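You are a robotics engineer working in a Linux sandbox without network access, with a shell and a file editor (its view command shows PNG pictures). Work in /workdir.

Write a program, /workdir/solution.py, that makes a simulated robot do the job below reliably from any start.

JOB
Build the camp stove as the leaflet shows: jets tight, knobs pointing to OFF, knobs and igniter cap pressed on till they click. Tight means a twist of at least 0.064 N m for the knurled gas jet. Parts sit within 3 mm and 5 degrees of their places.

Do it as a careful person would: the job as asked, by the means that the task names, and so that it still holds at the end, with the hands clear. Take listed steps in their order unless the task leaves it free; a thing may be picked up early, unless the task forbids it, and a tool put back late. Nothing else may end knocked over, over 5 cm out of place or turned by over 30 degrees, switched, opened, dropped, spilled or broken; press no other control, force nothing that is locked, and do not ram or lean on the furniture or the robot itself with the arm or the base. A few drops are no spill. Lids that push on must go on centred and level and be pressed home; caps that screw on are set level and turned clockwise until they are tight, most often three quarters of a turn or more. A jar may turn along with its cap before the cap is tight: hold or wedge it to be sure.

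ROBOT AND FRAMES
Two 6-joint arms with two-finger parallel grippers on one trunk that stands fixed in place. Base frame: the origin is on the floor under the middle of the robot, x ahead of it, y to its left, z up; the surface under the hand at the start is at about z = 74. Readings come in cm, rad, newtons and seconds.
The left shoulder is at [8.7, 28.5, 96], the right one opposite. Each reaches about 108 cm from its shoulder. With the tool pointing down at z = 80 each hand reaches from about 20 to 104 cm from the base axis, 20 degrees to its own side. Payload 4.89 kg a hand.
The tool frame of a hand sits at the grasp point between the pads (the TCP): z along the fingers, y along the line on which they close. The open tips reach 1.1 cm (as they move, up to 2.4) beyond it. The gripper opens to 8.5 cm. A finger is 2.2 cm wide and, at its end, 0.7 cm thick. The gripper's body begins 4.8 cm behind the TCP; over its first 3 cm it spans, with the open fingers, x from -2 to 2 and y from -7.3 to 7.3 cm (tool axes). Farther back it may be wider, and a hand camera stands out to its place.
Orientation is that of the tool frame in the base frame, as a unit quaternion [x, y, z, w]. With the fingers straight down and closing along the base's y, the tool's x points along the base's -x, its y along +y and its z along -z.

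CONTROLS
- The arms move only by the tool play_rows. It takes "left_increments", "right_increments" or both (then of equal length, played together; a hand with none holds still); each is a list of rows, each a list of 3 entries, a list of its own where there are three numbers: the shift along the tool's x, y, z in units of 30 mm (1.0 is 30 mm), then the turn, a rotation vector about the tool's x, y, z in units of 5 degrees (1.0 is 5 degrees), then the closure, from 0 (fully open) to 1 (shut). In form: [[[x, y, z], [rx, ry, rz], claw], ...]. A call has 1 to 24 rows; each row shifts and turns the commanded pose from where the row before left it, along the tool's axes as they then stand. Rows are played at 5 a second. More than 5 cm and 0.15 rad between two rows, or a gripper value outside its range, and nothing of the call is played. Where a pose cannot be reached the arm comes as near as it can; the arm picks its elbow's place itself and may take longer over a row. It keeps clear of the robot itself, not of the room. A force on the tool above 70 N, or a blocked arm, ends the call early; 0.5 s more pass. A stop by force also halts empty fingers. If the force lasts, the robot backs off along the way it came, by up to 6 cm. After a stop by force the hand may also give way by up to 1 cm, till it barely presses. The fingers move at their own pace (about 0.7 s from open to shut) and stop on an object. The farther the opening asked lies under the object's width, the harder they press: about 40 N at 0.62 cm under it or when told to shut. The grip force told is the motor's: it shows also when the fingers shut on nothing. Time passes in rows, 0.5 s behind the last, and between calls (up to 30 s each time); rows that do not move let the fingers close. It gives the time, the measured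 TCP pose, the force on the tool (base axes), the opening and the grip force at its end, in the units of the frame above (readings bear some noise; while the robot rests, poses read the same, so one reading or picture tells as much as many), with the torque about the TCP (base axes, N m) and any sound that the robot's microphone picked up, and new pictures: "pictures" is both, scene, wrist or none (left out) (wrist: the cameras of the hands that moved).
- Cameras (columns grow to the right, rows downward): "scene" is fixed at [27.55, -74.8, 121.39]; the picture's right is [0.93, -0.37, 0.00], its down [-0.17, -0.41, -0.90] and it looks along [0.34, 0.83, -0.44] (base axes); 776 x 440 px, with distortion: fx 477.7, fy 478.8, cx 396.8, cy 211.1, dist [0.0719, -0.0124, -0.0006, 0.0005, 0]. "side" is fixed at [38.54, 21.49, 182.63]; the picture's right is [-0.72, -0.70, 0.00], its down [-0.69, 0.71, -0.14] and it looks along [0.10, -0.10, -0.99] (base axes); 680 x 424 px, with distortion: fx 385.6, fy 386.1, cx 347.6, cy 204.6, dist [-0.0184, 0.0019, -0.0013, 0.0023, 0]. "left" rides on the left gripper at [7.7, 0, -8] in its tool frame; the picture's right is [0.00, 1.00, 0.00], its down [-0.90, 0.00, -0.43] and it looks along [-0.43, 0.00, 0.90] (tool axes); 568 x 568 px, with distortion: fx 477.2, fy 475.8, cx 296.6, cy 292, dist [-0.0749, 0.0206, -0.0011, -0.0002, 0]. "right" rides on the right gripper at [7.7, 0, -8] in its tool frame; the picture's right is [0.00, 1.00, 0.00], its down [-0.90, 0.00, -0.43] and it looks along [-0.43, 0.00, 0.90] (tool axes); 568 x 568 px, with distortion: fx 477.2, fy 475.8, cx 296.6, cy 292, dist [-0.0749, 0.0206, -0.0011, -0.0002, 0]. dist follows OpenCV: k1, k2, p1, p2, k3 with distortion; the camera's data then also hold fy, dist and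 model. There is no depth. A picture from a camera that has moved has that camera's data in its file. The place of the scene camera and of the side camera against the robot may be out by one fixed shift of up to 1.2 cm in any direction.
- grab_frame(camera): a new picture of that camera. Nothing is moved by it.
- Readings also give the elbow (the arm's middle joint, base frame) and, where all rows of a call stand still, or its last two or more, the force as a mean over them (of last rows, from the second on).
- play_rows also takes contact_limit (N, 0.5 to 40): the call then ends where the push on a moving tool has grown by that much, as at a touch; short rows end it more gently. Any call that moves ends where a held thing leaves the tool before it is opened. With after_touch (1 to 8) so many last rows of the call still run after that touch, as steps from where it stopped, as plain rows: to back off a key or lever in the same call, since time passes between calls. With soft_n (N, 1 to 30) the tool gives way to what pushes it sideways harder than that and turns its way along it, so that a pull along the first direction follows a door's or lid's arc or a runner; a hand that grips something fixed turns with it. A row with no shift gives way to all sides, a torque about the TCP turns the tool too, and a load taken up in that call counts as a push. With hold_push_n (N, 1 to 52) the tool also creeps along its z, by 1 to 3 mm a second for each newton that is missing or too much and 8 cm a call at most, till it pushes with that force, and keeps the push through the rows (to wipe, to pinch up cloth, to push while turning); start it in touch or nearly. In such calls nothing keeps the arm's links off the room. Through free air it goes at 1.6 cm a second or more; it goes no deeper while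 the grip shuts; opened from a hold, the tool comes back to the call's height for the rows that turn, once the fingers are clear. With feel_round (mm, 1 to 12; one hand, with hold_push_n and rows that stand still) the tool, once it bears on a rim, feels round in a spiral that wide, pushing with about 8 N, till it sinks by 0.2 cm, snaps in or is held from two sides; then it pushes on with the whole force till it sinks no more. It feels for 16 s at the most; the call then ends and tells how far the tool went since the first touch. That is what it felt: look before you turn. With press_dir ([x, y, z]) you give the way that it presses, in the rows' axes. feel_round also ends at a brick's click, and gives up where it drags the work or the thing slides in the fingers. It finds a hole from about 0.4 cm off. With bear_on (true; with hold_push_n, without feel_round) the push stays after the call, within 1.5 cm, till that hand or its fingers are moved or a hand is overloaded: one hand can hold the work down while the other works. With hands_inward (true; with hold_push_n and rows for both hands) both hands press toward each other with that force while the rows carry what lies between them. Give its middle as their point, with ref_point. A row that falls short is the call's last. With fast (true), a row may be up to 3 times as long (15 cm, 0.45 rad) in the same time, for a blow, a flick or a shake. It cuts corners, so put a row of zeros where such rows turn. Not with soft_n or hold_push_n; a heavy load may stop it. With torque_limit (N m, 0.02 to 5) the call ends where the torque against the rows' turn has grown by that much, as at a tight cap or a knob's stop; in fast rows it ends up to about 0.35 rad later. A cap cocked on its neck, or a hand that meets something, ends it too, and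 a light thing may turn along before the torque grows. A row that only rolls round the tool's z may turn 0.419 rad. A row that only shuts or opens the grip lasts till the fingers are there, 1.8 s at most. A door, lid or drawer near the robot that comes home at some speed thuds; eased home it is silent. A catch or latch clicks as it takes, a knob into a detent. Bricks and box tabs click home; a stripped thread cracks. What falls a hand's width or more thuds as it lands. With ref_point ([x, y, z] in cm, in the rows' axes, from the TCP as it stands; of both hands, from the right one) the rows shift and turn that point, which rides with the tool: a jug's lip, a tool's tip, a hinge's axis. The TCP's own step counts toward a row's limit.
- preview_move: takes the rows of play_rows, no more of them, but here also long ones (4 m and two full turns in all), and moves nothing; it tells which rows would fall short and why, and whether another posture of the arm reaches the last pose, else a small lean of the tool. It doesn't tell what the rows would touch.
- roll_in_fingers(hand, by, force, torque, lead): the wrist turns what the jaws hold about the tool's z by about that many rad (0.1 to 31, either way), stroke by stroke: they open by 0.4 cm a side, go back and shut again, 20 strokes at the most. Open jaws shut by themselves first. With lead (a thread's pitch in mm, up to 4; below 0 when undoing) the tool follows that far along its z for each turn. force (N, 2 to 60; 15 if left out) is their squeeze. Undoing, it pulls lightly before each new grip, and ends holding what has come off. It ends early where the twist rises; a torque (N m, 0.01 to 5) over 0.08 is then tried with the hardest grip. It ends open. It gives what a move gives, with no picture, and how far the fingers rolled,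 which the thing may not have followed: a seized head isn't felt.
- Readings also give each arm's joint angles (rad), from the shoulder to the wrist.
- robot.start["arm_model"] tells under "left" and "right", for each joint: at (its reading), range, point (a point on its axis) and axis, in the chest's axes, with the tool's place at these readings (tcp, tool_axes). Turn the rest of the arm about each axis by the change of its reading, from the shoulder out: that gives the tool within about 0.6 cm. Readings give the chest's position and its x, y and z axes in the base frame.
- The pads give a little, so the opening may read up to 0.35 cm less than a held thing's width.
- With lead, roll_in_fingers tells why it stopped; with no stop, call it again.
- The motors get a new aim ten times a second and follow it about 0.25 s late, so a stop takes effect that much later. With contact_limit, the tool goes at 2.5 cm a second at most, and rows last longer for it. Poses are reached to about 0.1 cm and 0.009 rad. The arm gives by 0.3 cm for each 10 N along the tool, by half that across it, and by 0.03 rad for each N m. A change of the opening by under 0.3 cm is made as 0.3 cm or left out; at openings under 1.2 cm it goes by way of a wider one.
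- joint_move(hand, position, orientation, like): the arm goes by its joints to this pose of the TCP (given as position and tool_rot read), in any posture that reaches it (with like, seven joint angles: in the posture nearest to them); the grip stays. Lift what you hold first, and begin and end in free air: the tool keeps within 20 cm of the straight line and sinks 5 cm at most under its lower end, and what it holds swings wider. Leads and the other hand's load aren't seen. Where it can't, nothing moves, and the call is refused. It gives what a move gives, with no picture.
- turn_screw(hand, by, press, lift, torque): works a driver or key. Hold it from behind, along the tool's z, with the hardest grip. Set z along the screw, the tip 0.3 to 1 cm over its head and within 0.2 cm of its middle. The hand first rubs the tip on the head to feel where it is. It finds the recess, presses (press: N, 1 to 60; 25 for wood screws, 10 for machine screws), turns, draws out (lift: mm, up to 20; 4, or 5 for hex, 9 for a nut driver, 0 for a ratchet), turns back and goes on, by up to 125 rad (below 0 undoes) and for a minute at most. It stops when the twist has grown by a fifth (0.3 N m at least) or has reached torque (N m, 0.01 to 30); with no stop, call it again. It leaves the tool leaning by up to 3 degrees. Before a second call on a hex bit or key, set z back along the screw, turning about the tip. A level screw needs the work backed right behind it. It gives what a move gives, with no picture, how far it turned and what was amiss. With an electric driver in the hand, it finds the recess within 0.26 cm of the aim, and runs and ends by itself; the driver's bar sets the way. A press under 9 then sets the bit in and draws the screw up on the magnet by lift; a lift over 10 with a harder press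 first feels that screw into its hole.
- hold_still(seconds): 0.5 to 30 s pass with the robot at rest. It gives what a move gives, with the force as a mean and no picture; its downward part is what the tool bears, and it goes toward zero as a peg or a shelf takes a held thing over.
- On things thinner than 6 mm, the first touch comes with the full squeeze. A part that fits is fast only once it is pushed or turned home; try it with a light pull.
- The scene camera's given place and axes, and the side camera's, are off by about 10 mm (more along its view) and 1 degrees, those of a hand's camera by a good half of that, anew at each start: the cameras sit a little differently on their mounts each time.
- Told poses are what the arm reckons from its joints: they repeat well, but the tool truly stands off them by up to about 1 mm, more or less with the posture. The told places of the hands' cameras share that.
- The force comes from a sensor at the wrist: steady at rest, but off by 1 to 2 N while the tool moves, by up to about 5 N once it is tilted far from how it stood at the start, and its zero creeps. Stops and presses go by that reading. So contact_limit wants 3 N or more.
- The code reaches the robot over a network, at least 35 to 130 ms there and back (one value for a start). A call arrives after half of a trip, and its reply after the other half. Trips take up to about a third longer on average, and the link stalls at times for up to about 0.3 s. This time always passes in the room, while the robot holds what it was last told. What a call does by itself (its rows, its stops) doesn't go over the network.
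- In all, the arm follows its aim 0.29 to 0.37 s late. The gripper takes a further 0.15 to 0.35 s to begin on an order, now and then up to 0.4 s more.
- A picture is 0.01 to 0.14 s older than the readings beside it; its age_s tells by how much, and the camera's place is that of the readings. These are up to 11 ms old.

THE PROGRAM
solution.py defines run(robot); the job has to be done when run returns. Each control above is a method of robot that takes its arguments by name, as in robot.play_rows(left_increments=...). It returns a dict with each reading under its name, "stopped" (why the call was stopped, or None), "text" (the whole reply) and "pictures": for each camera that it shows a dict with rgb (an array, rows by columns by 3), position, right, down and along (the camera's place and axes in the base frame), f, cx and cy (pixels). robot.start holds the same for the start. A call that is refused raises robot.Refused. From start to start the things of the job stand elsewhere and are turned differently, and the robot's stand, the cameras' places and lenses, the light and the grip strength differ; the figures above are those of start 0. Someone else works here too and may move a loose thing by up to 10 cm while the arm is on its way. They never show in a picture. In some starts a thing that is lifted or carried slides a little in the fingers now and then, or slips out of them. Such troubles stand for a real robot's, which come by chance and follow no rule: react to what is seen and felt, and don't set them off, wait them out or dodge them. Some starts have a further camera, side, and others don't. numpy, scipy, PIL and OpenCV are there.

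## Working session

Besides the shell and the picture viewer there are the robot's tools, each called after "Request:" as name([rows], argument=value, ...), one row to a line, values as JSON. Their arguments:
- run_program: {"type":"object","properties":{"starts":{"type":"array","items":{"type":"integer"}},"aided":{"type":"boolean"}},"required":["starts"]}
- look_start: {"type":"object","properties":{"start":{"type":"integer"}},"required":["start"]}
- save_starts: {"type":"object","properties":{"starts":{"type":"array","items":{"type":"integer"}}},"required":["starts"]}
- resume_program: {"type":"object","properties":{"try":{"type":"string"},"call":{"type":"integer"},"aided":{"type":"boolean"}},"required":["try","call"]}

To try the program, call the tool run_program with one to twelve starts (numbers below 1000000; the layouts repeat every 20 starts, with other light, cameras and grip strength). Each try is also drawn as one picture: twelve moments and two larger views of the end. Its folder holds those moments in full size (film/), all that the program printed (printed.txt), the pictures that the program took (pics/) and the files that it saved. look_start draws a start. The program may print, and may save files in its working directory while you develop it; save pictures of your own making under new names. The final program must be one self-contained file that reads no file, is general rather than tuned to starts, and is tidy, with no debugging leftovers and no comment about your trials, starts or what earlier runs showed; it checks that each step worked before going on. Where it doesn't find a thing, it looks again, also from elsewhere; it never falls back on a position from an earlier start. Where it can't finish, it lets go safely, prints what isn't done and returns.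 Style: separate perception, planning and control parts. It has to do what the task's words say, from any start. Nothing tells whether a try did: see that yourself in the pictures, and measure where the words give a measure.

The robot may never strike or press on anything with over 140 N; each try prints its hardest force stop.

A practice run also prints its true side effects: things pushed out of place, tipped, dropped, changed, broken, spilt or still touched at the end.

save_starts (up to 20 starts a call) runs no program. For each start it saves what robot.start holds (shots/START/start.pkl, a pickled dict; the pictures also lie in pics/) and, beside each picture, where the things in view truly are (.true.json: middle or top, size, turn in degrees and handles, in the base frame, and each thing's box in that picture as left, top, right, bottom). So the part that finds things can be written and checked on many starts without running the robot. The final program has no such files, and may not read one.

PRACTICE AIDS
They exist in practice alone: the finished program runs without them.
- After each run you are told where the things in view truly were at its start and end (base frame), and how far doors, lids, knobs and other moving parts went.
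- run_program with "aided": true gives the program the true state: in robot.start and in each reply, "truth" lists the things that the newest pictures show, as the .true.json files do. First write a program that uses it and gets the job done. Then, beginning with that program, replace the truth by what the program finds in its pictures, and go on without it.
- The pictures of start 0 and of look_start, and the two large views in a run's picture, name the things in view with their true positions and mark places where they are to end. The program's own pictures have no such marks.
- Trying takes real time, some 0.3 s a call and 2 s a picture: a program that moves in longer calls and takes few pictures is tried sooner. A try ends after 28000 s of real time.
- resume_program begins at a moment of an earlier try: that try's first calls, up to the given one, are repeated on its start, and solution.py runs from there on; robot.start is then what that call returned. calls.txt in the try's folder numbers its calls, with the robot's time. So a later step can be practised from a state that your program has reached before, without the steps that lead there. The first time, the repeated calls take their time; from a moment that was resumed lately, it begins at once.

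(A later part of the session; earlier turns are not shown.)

```bash
cd /workdir && cat dev/p3_planning.py
```

```text
# ====================================================================== planning

class Kinematics:
    """Closed-form reach of one arm, elbow up, with the link lengths taken from the robot's model."""

    def __init__(self, model, chest):
        points, axes = np.array(model['point']) + chest, np.array(model['axis'])
        self.base = points[0]
        self.upper_arm = norm(np.cross(points[3] - points[1], axes[1]))
        self.forearm = norm(np.cross(points[4] - points[3], axes[1]))
        self.offset = (points[5] - points[0]) @ axes[1]
        self.wrist = norm(np.cross(points[6] - points[5], axes[6]))
        self.hand = norm(np.cross(np.array(model['tcp']) + chest - points[5], axes[5]))

    def solve(self, tools):
        """For tool poses: the reach in reserve (below 0 if out of reach), the wrist's roll and the links."""
        along = tools[:, :3, 2]
        wrist = tools[:, :3, 3] - self.hand * along
        out = wrist - self.base
        radius = norm(out[:, :2], axis=1)
        bearing = np.arctan2(out[:, 1], out[:, 0]) - np.arcsin(np.clip(self.offset / radius, -1, 1))
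        ahead = np.column_stack([np.cos(bearing), np.sin(bearing), 0 * bearing])
        across = np.cross(Z, ahead)
        link = unit(np.cross(along, across))
        knuckle = wrist - self.wrist * link
        forward, up = ((knuckle - self.base) * ahead).sum(1), knuckle[:, 2] - self.base[2]
        span = np.hypot(forward, up)
        bend = (self.upper_arm ** 2 + span ** 2 - self.forearm ** 2) / (2 * self.upper_arm * span)
        rise = np.arctan2(up, forward) + np.arccos(np.clip(bend, -1, 1))
        elbow = self.base + self.upper_arm * (np.cos(rise)[:, None] * ahead + np.sin(rise)[:, None] * Z)
        roll = np.degrees(np.arctan2(-(tools[:, :3, 1] * link).sum(1), -(tools[:, :3, 0] * link).sum(1)))
        pitch = np.degrees(np.arctan2(link[:, 2], (link * ahead).sum(1)))
        awkward = ((np.abs((along * across).sum(1)) > 0.95) | (np.abs(roll) > 171) | (pitch < -70) | (pitch > 105)
                   | (radius < 26) | (span < 24) | (rise > np.radians(135)))
        reserve = np.where(awkward, -9.0, self.upper_arm + self.forearm - 0.35 - span)
        inner = knuckle - self.offset * across
        links = [wrist, knuckle, inner] + [inner + share * (elbow - inner) for share in (0.2, 0.4, 0.6, 0.8, 1.0)]
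        return reserve, roll, np.stack(links, 1)


LINK_RADIUS = 6.0
HAND_BODY = np.array([(0, -1.7, -7, 2.2), (0, 1.7, -7, 2.2), (0, 0, -10.5, 4), (0, 0, -14, 4), (0, 0, -18, 4.4),
                      (8.3, 0, -9.3, 2.4), (5, 0, -11.5, 1.8)])


def hand_shape(opening, closed=None):
    """Spheres (x, y, z, radius) that make up the hand; the tips stand out as far as they will when closed."""
    tip, inner = tip_reach(opening if closed is None else closed), opening / 2
    finger = [(x, inner + y, tip - back, 0) for x in (-1.1, -0.55, 0, 0.55, 1.1)
              for y, back in ((0, 0), (0.35, 0), (0.7, 0), (1.4, 0.65))]
    finger += [(x, inner + y, tip - back, 0) for x in (-1.1, 1.1) for y in (0, 0.7, 1.4) for back in (0.65, 1.3, 2, 2.8, 3.6)]
    finger += [(x, y, z, radius) for x in (-0.5, 0.5) for y, z, radius in (
        (inner + 1.2, tip - 4.5, 1.0), (inner + 2.2, tip - 5.2, 1.1), (inner / 2 + 3.8, tip / 2 - 6.4, 1.2), (5.3, -7.6, 1.4))]
    finger = np.array(finger)
    return np.vstack([finger, finger * (1, -1, 1, 1), HAND_BODY])


def load_shape(kind, pose):
    """Points on a held part, in the frame in which the part has this pose."""
    if kind.flat:
        points = [(x, 0, z) for x in np.linspace(kind.low[0], kind.high[0], 15) for z in np.linspace(0, kind.high[2], 7)]
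    else:
        points = np.vstack([circle(kind.high[0], z=z, count=12) for z in (0, kind.high[2])])
    points = moved(pose, np.array(points))
    return np.column_stack([points, np.zeros(len(points))])


def gaps(points, radii, things):
    """For each set of spheres, the least distance to the things, up to 3 cm."""
    least = np.full(points.shape[:2], 3.0)
    radii = np.broadcast_to(radii, least.shape)
    for thing in things:
        near = ((points - thing.middle) ** 2).sum(2) < (thing.kind.radius + radii + 3) ** 2
        if near.any():
            least[near] = np.minimum(least[near], thing.distance(points[near]) - radii[near])
    return least.min(1)


class Planner:
    """Plans for one arm among the things that the scene knows of."""
    ROOM_SIDE = 74.0

    def __init__(self, kinematics, scene):
        self.kinematics, self.scene = kinematics, scene
        self.other_arm = np.zeros((0, 4))

    def spheres(self, tools, shape):
        reserve, roll, links = self.kinematics.solve(tools)
        points = np.concatenate([moved(tools, shape[:, :3]), links], 1)
        return reserve, roll, points, np.r_[shape[:, 3], np.full(links.shape[1], LINK_RADIUS)]

    def check(self, tools, shape, things):
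        """The reserve of reach, the roll and the clearance at each tool pose."""
        reserve, roll, points, radii = self.spheres(tools, shape)
        gap, able = np.full(len(tools), -9.0), reserve > 0
        if able.any():
            points = points[able]
            least = np.minimum(gaps(points, radii, things), (self.ROOM_SIDE - np.abs(points[..., 1]) - radii).min(1))
            for *centre, radius in self.other_arm:
                least = np.minimum(least, (norm(points - centre, axis=2) - radii).min(1) - radius)
            gap[able] = least
        return reserve, roll, gap

    def costs(self, tools, shape, close=(), lift=0.0):
        """How awkward each tool pose is, inf if it can't be had. The hand may come right up to things in `close`."""
        flat = tools.reshape(-1, 4, 4)
        apart = [thing for thing in self.scene.things() if thing not in close]
        reserve, roll, gap = self.check(flat, shape, apart)
        able = gap > 0.2
        if able.any() and close:
            able[able] = self.check(flat[able], shape, close)[2] > 0.04
        if able.any() and lift:
            able[able] = self.check(raised(flat[able], lift), shape, apart)[2] > 0.2
        cost = 2.5 * ramp(gap, 1.0, 0.2) + ramp(reserve, 5, 0) + (roll / 180) ** 2
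        return np.where(able, cost, np.inf).reshape(tools.shape[:-2])

    def viewpoint(self, target, direction, distance, size, near, loyalty=1.0):
        """A tool pose, turned much like `near`, from which the camera sees a thing of that size along direction."""
        tools = np.concatenate([VIEW_TURNS, YAWS @ near])
        wish = direction @ tools[:, :3, :3]
        lowest = np.degrees(np.arctan(size / distance)) - 4
        forward = np.clip(np.degrees(np.arctan2(-wish[:, 0], wish[:, 2])), lowest, max(lowest, 28))
        sideways = np.clip(np.degrees(np.arctan2(wish[:, 1], wish[:, 2])), -17, 17)
        rays = unit(np.column_stack([-np.tan(np.radians(forward)), np.tan(np.radians(sideways)), np.ones(len(tools))]))
        tools[:, :3, 3] = target - np.einsum('kij,kj->ki', tools[:, :3, :3], distance * rays + CAMERA_ON_TOOL[:3, 3])
        miss = np.degrees(np.arccos(np.clip((rays * unit(wish)).sum(1), -1, 1)))
        swing = np.degrees(Rotation.from_matrix(near[:3, :3].T @ tools[:, :3, :3]).magnitude())
        cost = miss / 10 + loyalty * swing / 90 + self.costs(tools, hand_shape(FULL_OPENING) + (0, 0, 0, 1.0))
        return tools[cost.argmin()] if np.isfinite(cost.min()) else None

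    def within_reach(self, tool):
        inward = unit((self.kinematics.base - tool[:3, 3]) * (1, 1, 0))
        tools = np.array([shift(*inward * step) @ tool for step in np.arange(0, 25, 0.5)])
        return tools[(self.kinematics.solve(tools)[0] > 0.1).argmax()]

    def route(self, start, goal, shape, things):
        """Tool poses, one a row, that lead clear of everything from start to goal; None if there is no way."""
        ends = np.array([start, goal])
        _, rolls, end_gaps = self.check(ends, shape, things)
        lowest = max(start[2, 3], goal[2, 3])
        for height, inward in [(None, 0)] + [(lowest + up, inward) for inward in (0, 12) for up in range(0, 34, 3)]:
            keys = [start, goal]
            if height is not None:
                tops = [shift(*unit((self.kinematics.base - end[:3, 3]) * (1, 1, 0)) * inward) @ raised(end, height - end[2, 3])
                        for end in ends]
                keys = [start] + [self.within_reach(top) for top in tops] + [goal]
            for extra in (0, 360, -360):
                path = np.concatenate([glide(a, b, extra if index == len(keys) // 2 - 1 else 0)
                                       for index, (a, b) in enumerate(zip(keys, keys[1:]))])
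                reserve, roll, _ = self.kinematics.solve(path)
                if np.abs(np.diff(np.r_[rolls[0], roll])).max() < 60:
                    break
            else:
                continue
            fine = np.concatenate([path, halfway(path)])
            away = norm(fine[:, None, :2, 3] - ends[:, :2, 3], axis=2)
            needed = np.minimum((np.minimum(0.6 * end_gaps, end_gaps - 0.1) + 0.1 * away).min(1), 1.8)
            if reserve.min() > -0.1 and (self.check(fine, shape, things)[2] >= needed).all():
                return path
        return None


YAWS = np.array([turn(Z, angle) for angle in range(0, 360, 15)])
VIEW_TURNS = np.concatenate([YAWS @ turn(Y, pitch) @ turn(X, bank) @ TOOL_DOWN
                             for pitch in (-30, -15, 0, 15, 30) for bank in (-15, 0, 15)])


def glide(start, goal, extra=0.0, stride=4.5, swing=7.5):
    """Poses from start (left out) to goal that ease in and out; extra adds whole turns about the vertical."""
    x, y, z, w = Rotation.from_matrix(goal[:3, :3] @ start[:3, :3].T).as_quat()
    yaw = (np.degrees(2 * np.arctan2(z, w)) + 180) % 360 - 180 + extra
    rest = Rotation.from_matrix((turn(Z, -yaw) @ goal)[:3, :3] @ start[:3, :3].T).as_rotvec()
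    way = goal[:3, 3] - start[:3, 3]
    size = max(norm(way) / stride, np.hypot(yaw, np.degrees(norm(rest))) / swing)
    count = int(np.ceil(size)) + 2 if size > 0.3 else 1
    pace = np.minimum(np.minimum(np.arange(1, count + 1), np.arange(count, 0, -1)), 3)
    shares = (np.cumsum(pace) / pace.sum())[:, None]
    poses = np.tile(np.eye(4), (count, 1, 1))
    turning = Rotation.from_rotvec(shares * np.radians(yaw) * Z) * Rotation.from_rotvec(shares * rest)
    poses[:, :3, :3] = turning.as_matrix() @ start[:3, :3]
    poses[:, :3, 3] = start[:3, 3] + shares * way
    return poses


def halfway(path):
    middles = path[1:].copy()
    middles[:, :3, 3] = (path[1:, :3, 3] + path[:-1, :3, 3]) / 2
    return middles


def symmetries(kind):
    return YAWS[:1] if kind is KNOB else YAWS[::12] if kind.flat else YAWS


def upright_grasps(kind):
    """Tool poses on a standing part, in the part's frame, and what each costs."""
    grasps, costs, reach = [], [], tip_reach(kind.width)
    if kind.flat:
        end = kind.high[0] - 1.4
        for along, tilt in itertools.product((0, -2, 2, -end, end), range(-60, 61, 15)):
            grasps.append(shift(along, 0, kind.tip_height + 1) @ turn(Y, tilt) @ TOOL_DOWN @ shift(z=1 - reach))
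            costs.append(abs(tilt) / 12 + 0.3 * abs(along))
    else:
        for yaw, tilt in itertools.product(YAWS if kind is KNOB else YAWS[:1], range(-36, 37, 12)):
            inset = max(0.45, 1.1 - abs(tilt) / 30)
            grasps.append(yaw @ shift(z=kind.tip_height + inset * abs(np.sin(np.radians(tilt)))) @ turn(Y, tilt)
                          @ TOOL_DOWN @ shift(np.sign(tilt) * (1.1 - inset), 0, -reach))
            costs.append(abs(tilt) / 6)
    return np.array(grasps), np.array(costs)


def wide_opening(kind):
    return 2.3 if kind.flat else kind.width + 1.4


def release_opening(kind):
    return 2.3 if kind.flat else kind.width + 0.7


def approach_height(kind):
    return 3.5 if kind.flat else 5.0


def grasp_costs(planner, kind, pose, grasps, opening, close):
    """For each grasp on a part at this pose: the cost and the best of the part's equal poses."""
    poses = pose @ symmetries(kind)
    costs = planner.costs(poses[:, None] @ grasps, hand_shape(opening, kind.width), close, approach_height(kind))
    return costs.min(0), poses[costs.argmin(0)]


@dataclass
class Carry:
    """One arm takes a part at pose `source` with a grasp and leaves it at pose `goal`."""
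    cost: float
    side: str
    source: np.ndarray
    grasp: np.ndarray
    goal: np.ndarray


def plan_carry(planners, scene, part, goal):
    """The best way for a single arm to bring a standing part to a goal; its cost is inf if there is none."""
    grasps, costs = upright_grasps(part.kind)
    options = []
    for side, planner in planners.items():
        take, sources = grasp_costs(planner, part.kind, part.pose, grasps, wide_opening(part.kind), scene.bases() + [part])
        leave, goals = grasp_costs(planner, part.kind, goal, grasps, release_opening(part.kind), scene.bases() + [part])
        best = (costs + take + leave).argmin()
        options.append(Carry((costs + take + leave)[best], side, sources[best], grasps[best], goals[best]))
    return min(options, key=lambda option: option.cost)


class Scene:
    """What is known of the things on the table."""

    def __init__(self):
        self.table = Thing(TABLE, shift(z=TABLE_HEIGHT))
        self.stove = []     # case, fittings and pins
        self.fixtures = []  # leaflet and racks
        self.loose = []
        self.fitted = []

    @property
    def level(self):
        return self.table.pose[2, 3]

    @property
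    def stove_pose(self):
        return self.stove[0].pose

    def place_stove(self, pose):
        if self.stove:
            change = pose @ inv(self.stove_pose)
            for thing in self.stove + self.fitted:
                thing.pose = change @ thing.pose
        else:
            self.stove = [Thing(kind, pose) for kind in (CASE, FITTINGS, PINS)]

    def things(self):
        return [self.table] + self.stove + self.fixtures + self.loose + self.fitted

    def bases(self):
        """The things that parts stand on, which the fingertips have to come close to."""
        burners = [part for part in self.fitted if part.kind in (JET, CUP, RING)]
        return [self.table, self.stove[0], self.stove[2]] + burners
```

```bash
cd /workdir && cat dev/base.py && cat solution.py && cat dev/off.py dev/show.py && ls runs && cat /tmp/t3.py && cat /tmp/t4.py
```

```text
import numpy as np, cv2, pickle, time
from scipy.spatial.transform import Rotation as Rot
np.set_printoptions(precision=3, suppress=True, linewidth=200)
DOWN = np.diag([-1., 1., -1.]); Z=np.array([0,0,1.])
def rz(a): return Rot.from_euler('z', a, degrees=True).as_matrix()
def ry(a): return Rot.from_euler('y', a, degrees=True).as_matrix()
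def rx(a): return Rot.from_euler('x', a, degrees=True).as_matrix()
class Arm:
    def __init__(s, robot, side):
        s.r, s.side = robot, side
        s.take(robot.start); s.sync(); s.claw=0 if s.w>8.4 else min(1,1-(s.w-.7)/8.5) if robot.start[side+'_gripper_force']>5 else 1-s.w/8.5
    def sync(s): s.ap,s.aR=s.p.copy(),s.R.copy()
    def take(s, rep):
        s.rep = rep
        s.p = np.array(rep[s.side + '_position'], float)
        s.R = Rot.from_quat(rep[s.side + '_tool_rot']).as_matrix()
        s.f = np.array(rep[s.side + '_ft_force']); s.m = np.array(rep[s.side + '_moment'])
        s.w = rep[s.side + '_gripper_width']; s.g=rep[s.side+'_gripper_force']
        return rep
    def rows(s, p, R, claw, step=4., ang=.13):
        rv = Rot.from_matrix(s.aR.T @ R).as_rotvec()
        d = np.array(p, float) - s.ap
        n = max(1, int(np.ceil(max(np.linalg.norm(d) / step, np.linalg.norm(rv) / ang))))
        out = []
        for i in range(n):
            Ri = s.aR @ Rot.from_rotvec(rv * i / n).as_matrix()
            out.append([list(Ri.T @ d / n / 3), list(np.degrees(rv / n) / 5), claw])
        return out
    def play(s, rows, **k):
        return s.take(s.r.play_rows(**{s.side + '_increments': rows}, **k))
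    def go(s, p, R=None, claw=None, step=4., still=0, **k):
        R = s.aR if R is None else R
        if claw is not None: s.claw = claw
        rows = s.rows(p, R, s.claw, step)+[[[0,0,0],[0,0,0],s.claw]]*still
        p0=s.ap; s.ap,s.aR=np.array(p,float),R
        for i in range(0, len(rows), 24):
            rep = s.play(rows[i:i + 24], **k)
            if rep['stopped']:
                d=s.ap-p0; d/=np.linalg.norm(d)+1e-9
                if 'on the row' in rep['stopped']: s.ap=p0+d*((s.p-p0)@d)
                else: print('STOP', rep['stopped']); s.sync()
                break
        return rep
    def grip(s,w):
        s.claw=float(np.clip(1-w/8.5,0,1)); return s.play([[[0,0,0],[0,0,0],s.claw]])
    def say(s,t):
        extra=[l for l in s.rep['text'].split('\n') if not l.startswith(('left','right','chest','clock')) and 'as was asked' not in l]+['TOUCH']*bool(s.rep['stopped'])
        print(t,'p',s.p,'err',s.p-s.ap,'rot',np.degrees(Rot.from_matrix(s.R@s.aR.T).as_rotvec()).round(1),'f',s.f,'m',s.m,'w',s.w,s.g,*extra)
    def snap(s, name, **kw):
        rep = s.r.grab_frame(camera=s.side)
        pic = rep['pictures'][s.side]
        pickle.dump(dict(pic=pic, p=s.p, R=s.R, truth=rep.get('truth'),**kw), open(name + '.pkl', 'wb'))
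        return pic
    def view(s, target, dist, R):
        along = R @ np.array([-.43, 0, .9028])
        cam = np.array(target) - along * dist
        s.go(cam - R @ np.array([7.7, 0, -8]), R, still=1)
def tip(w): return 1.1+.95*(np.sqrt(5.715**2-(w/2-.51)**2)-4.32)

O=np.array([56.318,3.975,78.835]); U=rz(-88.6)[:,0]; W=rz(-88.6)[:,1]
def S(u,v,h=0): return O+u*U+v*W+h*Z
def fix(A):
    e=A.p-A.ap; A.ap=A.ap+e*[1,1,0]
def pick(A,xy,d,z0,R=DOWN,name=''):
    A.go([*xy,96],R); A.grip(d+2)
    g=np.array([*xy,74+tip(d)+z0])
    A.go(g+2*Z,still=1); A.go(g,step=.5,contact_limit=8)
    A.grip(d-.8); A.say('shut '+name); off=np.array([*xy,74])-A.p; A.off=A.aR.T@off
    A.go([*xy,96])
def put(A,seat,R,gap,lim=5):
    t=seat-R@A.off
    A.go([t[0],t[1],96],R); A.go(t+(gap+.5)*Z,still=2); A.say('over'); 
    A.go(t-.3*Z,step=.1,contact_limit=lim); A.say('touch'); print('   height',(A.p+A.R@A.off-seat))
    return t
import sys; sys.path.insert(0,'/workdir/dev')
from base import *
def run(robot):
    t0=time.time(); print('t0',t0)
    L, R = Arm(robot, 'left'), Arm(robot, 'right')
    for A in (L,R): A.go([A.p[0],A.p[1],117],DOWN)
    for A,s in ((R,-1),(L,1)):
        for i,(x,y) in enumerate([(68,14),(43,14),(43,42),(68,42)]):
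            A.go([x,s*y,117],DOWN,still=1); A.snap('sv_%s%d'%(A.side[0],i))
            if np.linalg.norm(A.p-A.ap)>.3: A.say('short')
    print('t1',time.time(),time.time()-t0,A.rep['clock'])
import sys,pickle,json,glob,time; sys.path.insert(0,'/workdir/dev')
from main import *
np.set_printoptions(precision=2,suppress=True,linewidth=200)
def pk(f,cam,w=8.5):
    d=pickle.load(open(f,'rb')); T=shift(*d['p']); T[:3,:3]=d['R']; return View(d['pic'],cam,T,w)
def truth(s): return json.load(open(glob.glob(f'/workdir/shots/{s%20}/pics/*side.true.json')[0]))['things']
def draw(view,things,others=(),scale=1,crop=None,gain=1.):
    im=cv2.resize(np.clip(view.raw[...,::-1]*gain,0,255).astype(np.uint8),None,fx=scale,fy=scale,interpolation=cv2.INTER_CUBIC)
    for t in things:
        e=expected_edges(t,view,[o for o in others if o is not t])
        for p in e.pixels: cv2.circle(im,tuple(np.round(((p+.5)*scale-.5)*8).astype(int)),6,(255,0,255),-1,cv2.LINE_AA,3)
    if crop:
        c=((view.project(things[0].middle[None])[0]+.5)*scale); im=cv2.getRectSubPix(im,(crop,crop),(float(round(c[0])),float(round(c[1]))))
    return im
def grid(ims,cols,f='/tmp/g.png'):
    ims=list(ims); h=max(i.shape[0] for i in ims); w=max(i.shape[1] for i in ims)
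    ims=[cv2.copyMakeBorder(i,0,h-i.shape[0],0,w-i.shape[1],cv2.BORDER_CONSTANT) for i in ims]
    while len(ims)%cols: ims.append(ims[0]*0)
    cv2.imwrite(f,np.vstack([np.hstack(ims[i:i+cols]) for i in range(0,len(ims),cols)]))
import sys,pickle,cv2,numpy as np
def load(f):
    if f.endswith('.pkl'): return pickle.load(open(f,'rb'))['pic']['rgb'][...,::-1].copy()
    return cv2.imread(f)
if __name__=='__main__':
    a=sys.argv[1:]; sc=float(a[0]); cols=int(a[1]); flip=a[2]=='f'
    ims=[]
    for f in a[3:]:
        crop=None
        if ':' in f: f,c=f.split(':'); crop=list(map(int,c.split(',')))
        im=load(f)
        if crop: im=im[crop[1]:crop[3],crop[0]:crop[2]]
        if flip: im=im[::-1,::-1]
        ims.append(cv2.resize(im,None,fx=sc,fy=sc,interpolation=cv2.INTER_CUBIC))
    h=max(i.shape[0] for i in ims); w=max(i.shape[1] for i in ims)
    ims=[cv2.copyMakeBorder(i,0,h-i.shape[0],0,w-i.shape[1],cv2.BORDER_CONSTANT) for i in ims]
    while len(ims)%cols: ims.append(ims[0]*0)
    cv2.imwrite('/tmp/g.png',np.vstack([np.hstack(ims[i:i+cols]) for i in range(0,len(ims),cols)]))
002_start0
003_start0
004_start0
005_start0
006_start0
007_start0
008_start0
009_start0
010_start0
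010_start1
010_start10
010_start11
010_start2
010_start3
010_start4
010_start5
010_start6
010_start7
010_start8
010_start9
import sys,os; sys.path.insert(0,'/workdir/dev')
from off import *
ims=[]
for s in map(int,sys.argv[1:]):
    f=f'/tmp/sv{s}.pkl'; t=time.time(); T=truth(s)
    if not os.path.exists(f):
        cams={'l':Camera(),'r':Camera()}
        V={h:[pk(f'/workdir/runs/010_start{s}/sv_{h}{i}.pkl',cams[h]) for i in range(4)] for h in 'lr'}
        for h in 'lr': cams[h].balance(V[h])
        S=shift(*T[0]['centre'][:2],78.8)@turn(Z,T[0]['yaw'])@shift(-.9)
        S,m=find_stove(V['l']+V['r'],74)
        S2=calibrate(cams['l'],V['l'],S)
        S=S2 if S2 is not None else S
        S3=calibrate(cams['r'],V['r'],S)
        if S3 is not None:
            d=S[:3,3]-S3[:3,3]; cams['r'].correction=cams['r'].correction@shift(*(V['r'][0].pose[:3,:3].T@d))
        for c in cams.values(): c.slack=.7
        pickle.dump((cams,S),open(f,'wb'))
    cams,S=pickle.load(open(f,'rb'))
    A=[pk(f'/workdir/runs/010_start{s}/sv_{h}{i}.pkl',cams[h]) for h in 'lr' for i in range(4)]
    tab=S[2,3]-4.8
    known=[Thing(CASE,S),Thing(FITTINGS,S),Thing(PINS,S)]; t=time.time()
    P,m=find_leaflet(A,tab,known); print(s,'leaf',untwist(P)[[0,1,5]],round(m,2),round(time.time()-t,1),end=' ')
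    known.append(Thing(LEAFLET,P))
    for kinds,rk,nm in (([SHIELD]*4,SHIELD_RACK,'wind shield'),([SHORT_BAR,LONG_BAR]*2,BAR_RACK,'pot bar')):
        R,pl,m=find_rack(A,tab,[Thing(*z) for z in zip(kinds,SLOTS)],known); pl=[Thing(*z) for z in zip(kinds,pl)]; tt=[x for x in T if nm in x['name']]
        err=max(min(norm(p.middle[:2]-x['centre'][:2]) for x in tt if x['name']==p.kind.name) for p in pl)
        print(nm,round(err,1),round(m,2),round(time.time()-t,1),end=' ')
        known+=pl+[Thing(rk,R)]
    F=find_standing(A,[JET,CUP,RING,COVER,CAP,KNOB],tab,known)
    print('\n   ',' '.join('%s%.2f%s'%(f.kind.name.split()[-1],m,'' if f.kind in(JET,CAP,KNOB) or min(norm(f.middle[:2]-x['centre'][:2]) for x in T if x['name']==f.kind.name)<1.5 else '!') for f,m in F[:15]),round(time.time()-t,1))
    for f,m in F[9:13]:
        v=max(A,key=lambda v:len(expected_edges(f,v,known).points)); im=draw(v,[f],known,scale=1.5,crop=120); cv2.putText(im,'%d %s %.2f'%(s,f.kind.name.split()[-1],m),(0,12),0,.4,(255,255,255)); ims.append(im)
grid(ims,12,'/tmp/g%s.png'%sys.argv[1])
import sys,os; sys.path.insert(0,'/workdir/dev')
from off import *
K={k.name:k for k in (CUP,RING,COVER,LONG_BAR,SHORT_BAR,SHIELD)}; K['knurled gas jet']=JET
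for s in range(20):
    st=pickle.load(open(f'/workdir/shots/{s}/start.pkl','rb')); T=truth(s); sc=Scene(); t=time.time()
    P={h:Planner(Kinematics(st['arm_model'][h],np.array(st['chest position'])),sc) for h in ('left','right')}
    if s==0:
        for h in P:
            k=P[h].kinematics; tool=shift(*st[h+'_position'])@TOOL_DOWN; r=k.solve(tool[None]); print(vars(k),r[0],r[1],r[2][0,-1],st[h+'_elbow'])
    sc.place_stove(shift(*T[0]['centre'][:2],78.8)@turn(Z,T[0]['yaw'])@shift(-.9))
    for x in T[1:]:
        k=K[x['name']]; sc.loose.append(Thing(k,shift(*x['centre'][:2],74.5 if k.flat else 74)@turn(Z,x['yaw'])))
    out=[]
    for kind,seats in STEPS:
        for seat in seats:
            parts=[p for p in sc.loose if p.kind is kind]; goal=sc.stove_pose@seat
            if not parts: parts=[Thing(kind,shift(sc.stove_pose[0,3]-18,5,74))]; sc.loose+=parts
            c,p=min(((plan_carry(P,sc,p,goal),p) for p in parts),key=lambda r:r[0].cost)
            tl=round(lean(c.grasp@TOOL_DOWN))
            out.append(kind.name.split()[-1][:3]+('!!' if np.isinf(c.cost) else c.side[0].upper()+(str(tl) if tl else '')))
            sc.loose.remove(p); p.pose=goal; sc.fitted.append(p)
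    print(s,T[0]['centre'][:2],' '.join(out),round(time.time()-t,1))
```

```bash
cd /workdir && ls runs/009_start0 | head -50 && cat runs/008_start0/printed.txt | cut -c1-400 | head -80; cat /tmp/t2.py
```

```text
calls.txt
film
film.png
lg00.pkl
lg01.pkl
lg02.pkl
lg03.pkl
lg04.pkl
lg05.pkl
lg06.pkl
lg07.pkl
lg08.pkl
lg09.pkl
lg10.pkl
lg11.pkl
lg12.pkl
lg13.pkl
lg14.pkl
pics
printed.txt
sh00.pkl
sh01.pkl
sh02.pkl
sh03.pkl
sh04.pkl
sh05.pkl
sh06.pkl
sh07.pkl
sh08.pkl
sh09.pkl
sh10.pkl
sh11.pkl
sh12.pkl
sh13.pkl
sh14.pkl
solution.py
shut knob p [39.25 10.92 76.92] err [-0.04  -0.03   0.094] rot [-0.1  0.2 -0.1] f [-0.5  0.1  0.4] m [-0.01 -0.07  0.01] w 3.2 39.2
STOP stopped in row 11 (left hand): the held thing left the tool; the commanded pose is now the measured one
touch knob p [48.78 11.8  81.39] err [ 0.003  0.013 -0.065] rot [-0.   0.  -0.2] f [ 0.  -0.4  0.5] m [0.06 0.02 0.02] w 2.4 0.1
   height [ 0.034  0.061 -0.365]
{'pictures', 'left_ft_force', 'right_gripper_width', 'right_gripper_force', 'left_joint angles', 'left_gripper_force', 'left_tool_rot', "left joints allow a turn about the tool's z of", 'right_joint angles', 'text', 'left_moment', 'right_ft_force', 'right_moment', 'right_elbow', 'left_elbow', 'right_position', 'left_position', 'left_mean force', 'chest position', 'right_tool_rot', 'chest axes', 's
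top p [48.75 11.79 82.68] err [ 0.025 -0.002 -0.075] rot [-0.   0.  -0.2] f [-0.1 -0.6 -0.1] m [0.08 0.   0.01] w 0.83 0.1
press p [48.75 11.77 82.6 ] err [ 0.025 -0.022  0.045] rot [-0.   0.  -0.2] f [ 0.  -0.2  0. ] m [0.03 0.01 0.02] w 0.83 0.0
{'right_mean force'} clock: 29.5
left_position: [48.75, 11.77, 82.6]
left_tool_rot: [-0.052, 0.999, 0.001, -0.001]
left_ft_force: [0.0, -0.2, 0.0]
left_mean force: [-0.16, -0.36, -0.09]
left_moment: [0.03, 0.01, 0.02]
left_gripper_width: 0.83
left_gripper_force: 0.0
left_joint angles: [0.356, 0.347, 0.0, 2.063, 2.409, 1.573, 0.461]
left_elbow: [19.3, 36.3, 136.0]
right_position: [50.0, -39.93, 104.99]
right_tool_rot: [0.0, 1.0, 0.0, 0.0]
right_ft_force: [0.0, -0.8, 0.1]
right_mean force: [-0.11, -0.81, -0.15]
right_moment: [0.13, -0.01, -0.01]
right_gripper_width: 8.51
right_gripper_force: 0.1
right_joint angles: [-0.262, -0.147, 0.0, 1.944, 1.798, 1.571, -0.264]
right_elbow: [0.21, -39.71, 138.0]
left joints allow a turn about the tool's z of: [3.491, -2.443]
chest position: [-0.01, 0.0, 96.0]
chest axes: [[1.0, 0.0, 0.0], [0.0, 1.0, 0.0], [0.0, 0.0, 1.0]]
press p [48.77 11.78 82.37] err [ 0.045 -0.012  0.015] rot [-0.   0.  -0.2] f [ 0.1  0.  -0.2] m [-0.01  0.04  0.01] w 0.83 0.1
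{'right_mean force'} clock: 30.7
left_position: [48.77, 11.78, 82.37]
left_tool_rot: [-0.052, 0.999, 0.001, -0.001]
left_ft_force: [0.1, 0.0, -0.2]
left_mean force: [0.07, 0.05, -0.16]
left_moment: [-0.01, 0.04, 0.01]
left_gripper_width: 0.83
left_gripper_force: 0.1
left_joint angles: [0.358, 0.351, 0.0, 2.063, 2.414, 1.573, 0.461]
left_elbow: [19.48, 36.2, 135.91]
right_position: [50.0, -39.93, 104.99]
right_tool_rot: [0.0, 1.0, 0.0, 0.0]
right_ft_force: [-0.4, -0.9, -0.4]
right_mean force: [-0.09, -0.76, -0.14]
right_moment: [0.13, -0.05, -0.02]
right_gripper_width: 8.51
right_gripper_force: 0.1
right_joint angles: [-0.262, -0.147, 0.0, 1.944, 1.798, 1.571, -0.264]
right_elbow: [0.21, -39.71, 138.0]
left joints allow a turn about the tool's z of: [3.491, -2.443]
chest position: [-0.01, 0.0, 96.0]
chest axes: [[1.0, 0.0, 0.0], [0.0, 1.0, 0.0], [0.0, 0.0, 1.0]]
press p [48.77 11.79 82.16] err [ 0.045 -0.002  0.005] rot [-0.   0.  -0.2] f [-0.2 -0.4  0. ] m [ 0.06 -0.02  0.01] w 0.83 0.1
{'right_mean force'} clock: 32.0
left_position: [48.77, 11.79, 82.16]
left_tool_rot: [-0.052, 0.999, 0.001, -0.001]
left_ft_force: [-0.2, -0.4, 0.0]
left_mean force: [-0.19, -0.35, -0.13]
left_moment: [0.06, -0.02, 0.01]
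left_gripper_width: 0.83
left_gripper_force: 0.1
left_joint angles: [0.358, 0.356, 0.0, 2.065, 2.419, 1.573, 0.461]
left_elbow: [19.59, 36.22, 135.8]
right_position: [50.0, -39.93, 104.99]
right_tool_rot: [0.0, 1.0, 0.0, 0.0]
right_ft_force: [0.1, -0.9, 0.0]
right_mean force: [-0.1, -0.81, -0.17]
right_moment: [0.15, 0.0, -0.02]
right_gripper_width: 8.51
right_gripper_force: 0.1
right_joint angles: [-0.262, -0.147, 0.0, 1.944, 1.798, 1.571, -0.264]
right_elbow: [0.21, -39.71, 138.0]
left joints allow a turn about the tool's z of: [3.491, -2.443]
chest position: [-0.01, 0.0, 96.0]
chest axes: [[1.0, 0.0, 0.0], [0.0, 1.0, 0.0], [0.0, 0.0, 1.0]]
press p [48.75 11.79 81.97] err [ 0.025 -0.002  0.015] rot [-0.   0.  -0.2] f [ 0.3 -0.3 -0.2] m [0.04 0.04 0.  ] w 0.83 0.1
{'right_mean force'} clock: 33.2
left_position: [48.75, 11.79, 81.97]
left_tool_rot: [-0.052, 0.999, 0.001, -0.001]
left_ft_force: [0.3, -0.3, -0.2]
import sys; sys.path.insert(0,'/workdir/dev')
from off import *
D='/workdir/runs/003_start0/'
x=np.load('/workdir/dev/cal0.npy')
cams={'l':Camera(),'r':Camera()}
cams['l'].correction=twist(np.r_[x[7:10],np.degrees(x[10:13])]); cams['r'].correction=twist(np.r_[x[13:16],np.degrees(x[16:19])])
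for c in cams.values(): c.slack=.15
def L(n):
    return pk(D+n+'.pkl',cams['l' if n[:3] in('kno','bar') else 'r'])
ims=[]
for n,k,xy in (('jet',JET,(40.02,-9.26)),('jet',CAP,(40.92,-13.16)),('cup',CUP,(75,-8.8)),('ring',RING,(48,-25.5)),('cover',COVER,(53.1,-35.6)),('knob',KNOB,(39.29,10.95))):
    V=[L(n+'0'),L(n+'1')]; t=time.time()
    th=Thing(k,shift(*xy,74.03)); p,m2=fit(th,V,(.5,.5,.0,0,0,0)); th.pose=p
    print(k.name,untwist(p),m2,[untwist(fit(th,[v],(.3,.3,0,0,0,0))[0])[:2].round(3).tolist() for v in V],time.time()-t)
    if k is KNOB: print([ (heading(a),c) for a,c in [read_arrow(p,[v]) for v in V]])
    ims+=[draw(v,[th],scale=150/(k.radius*477/norm(v.eye-th.middle)),crop=330,gain=1.3) for v in V]
grid(ims,6)
```

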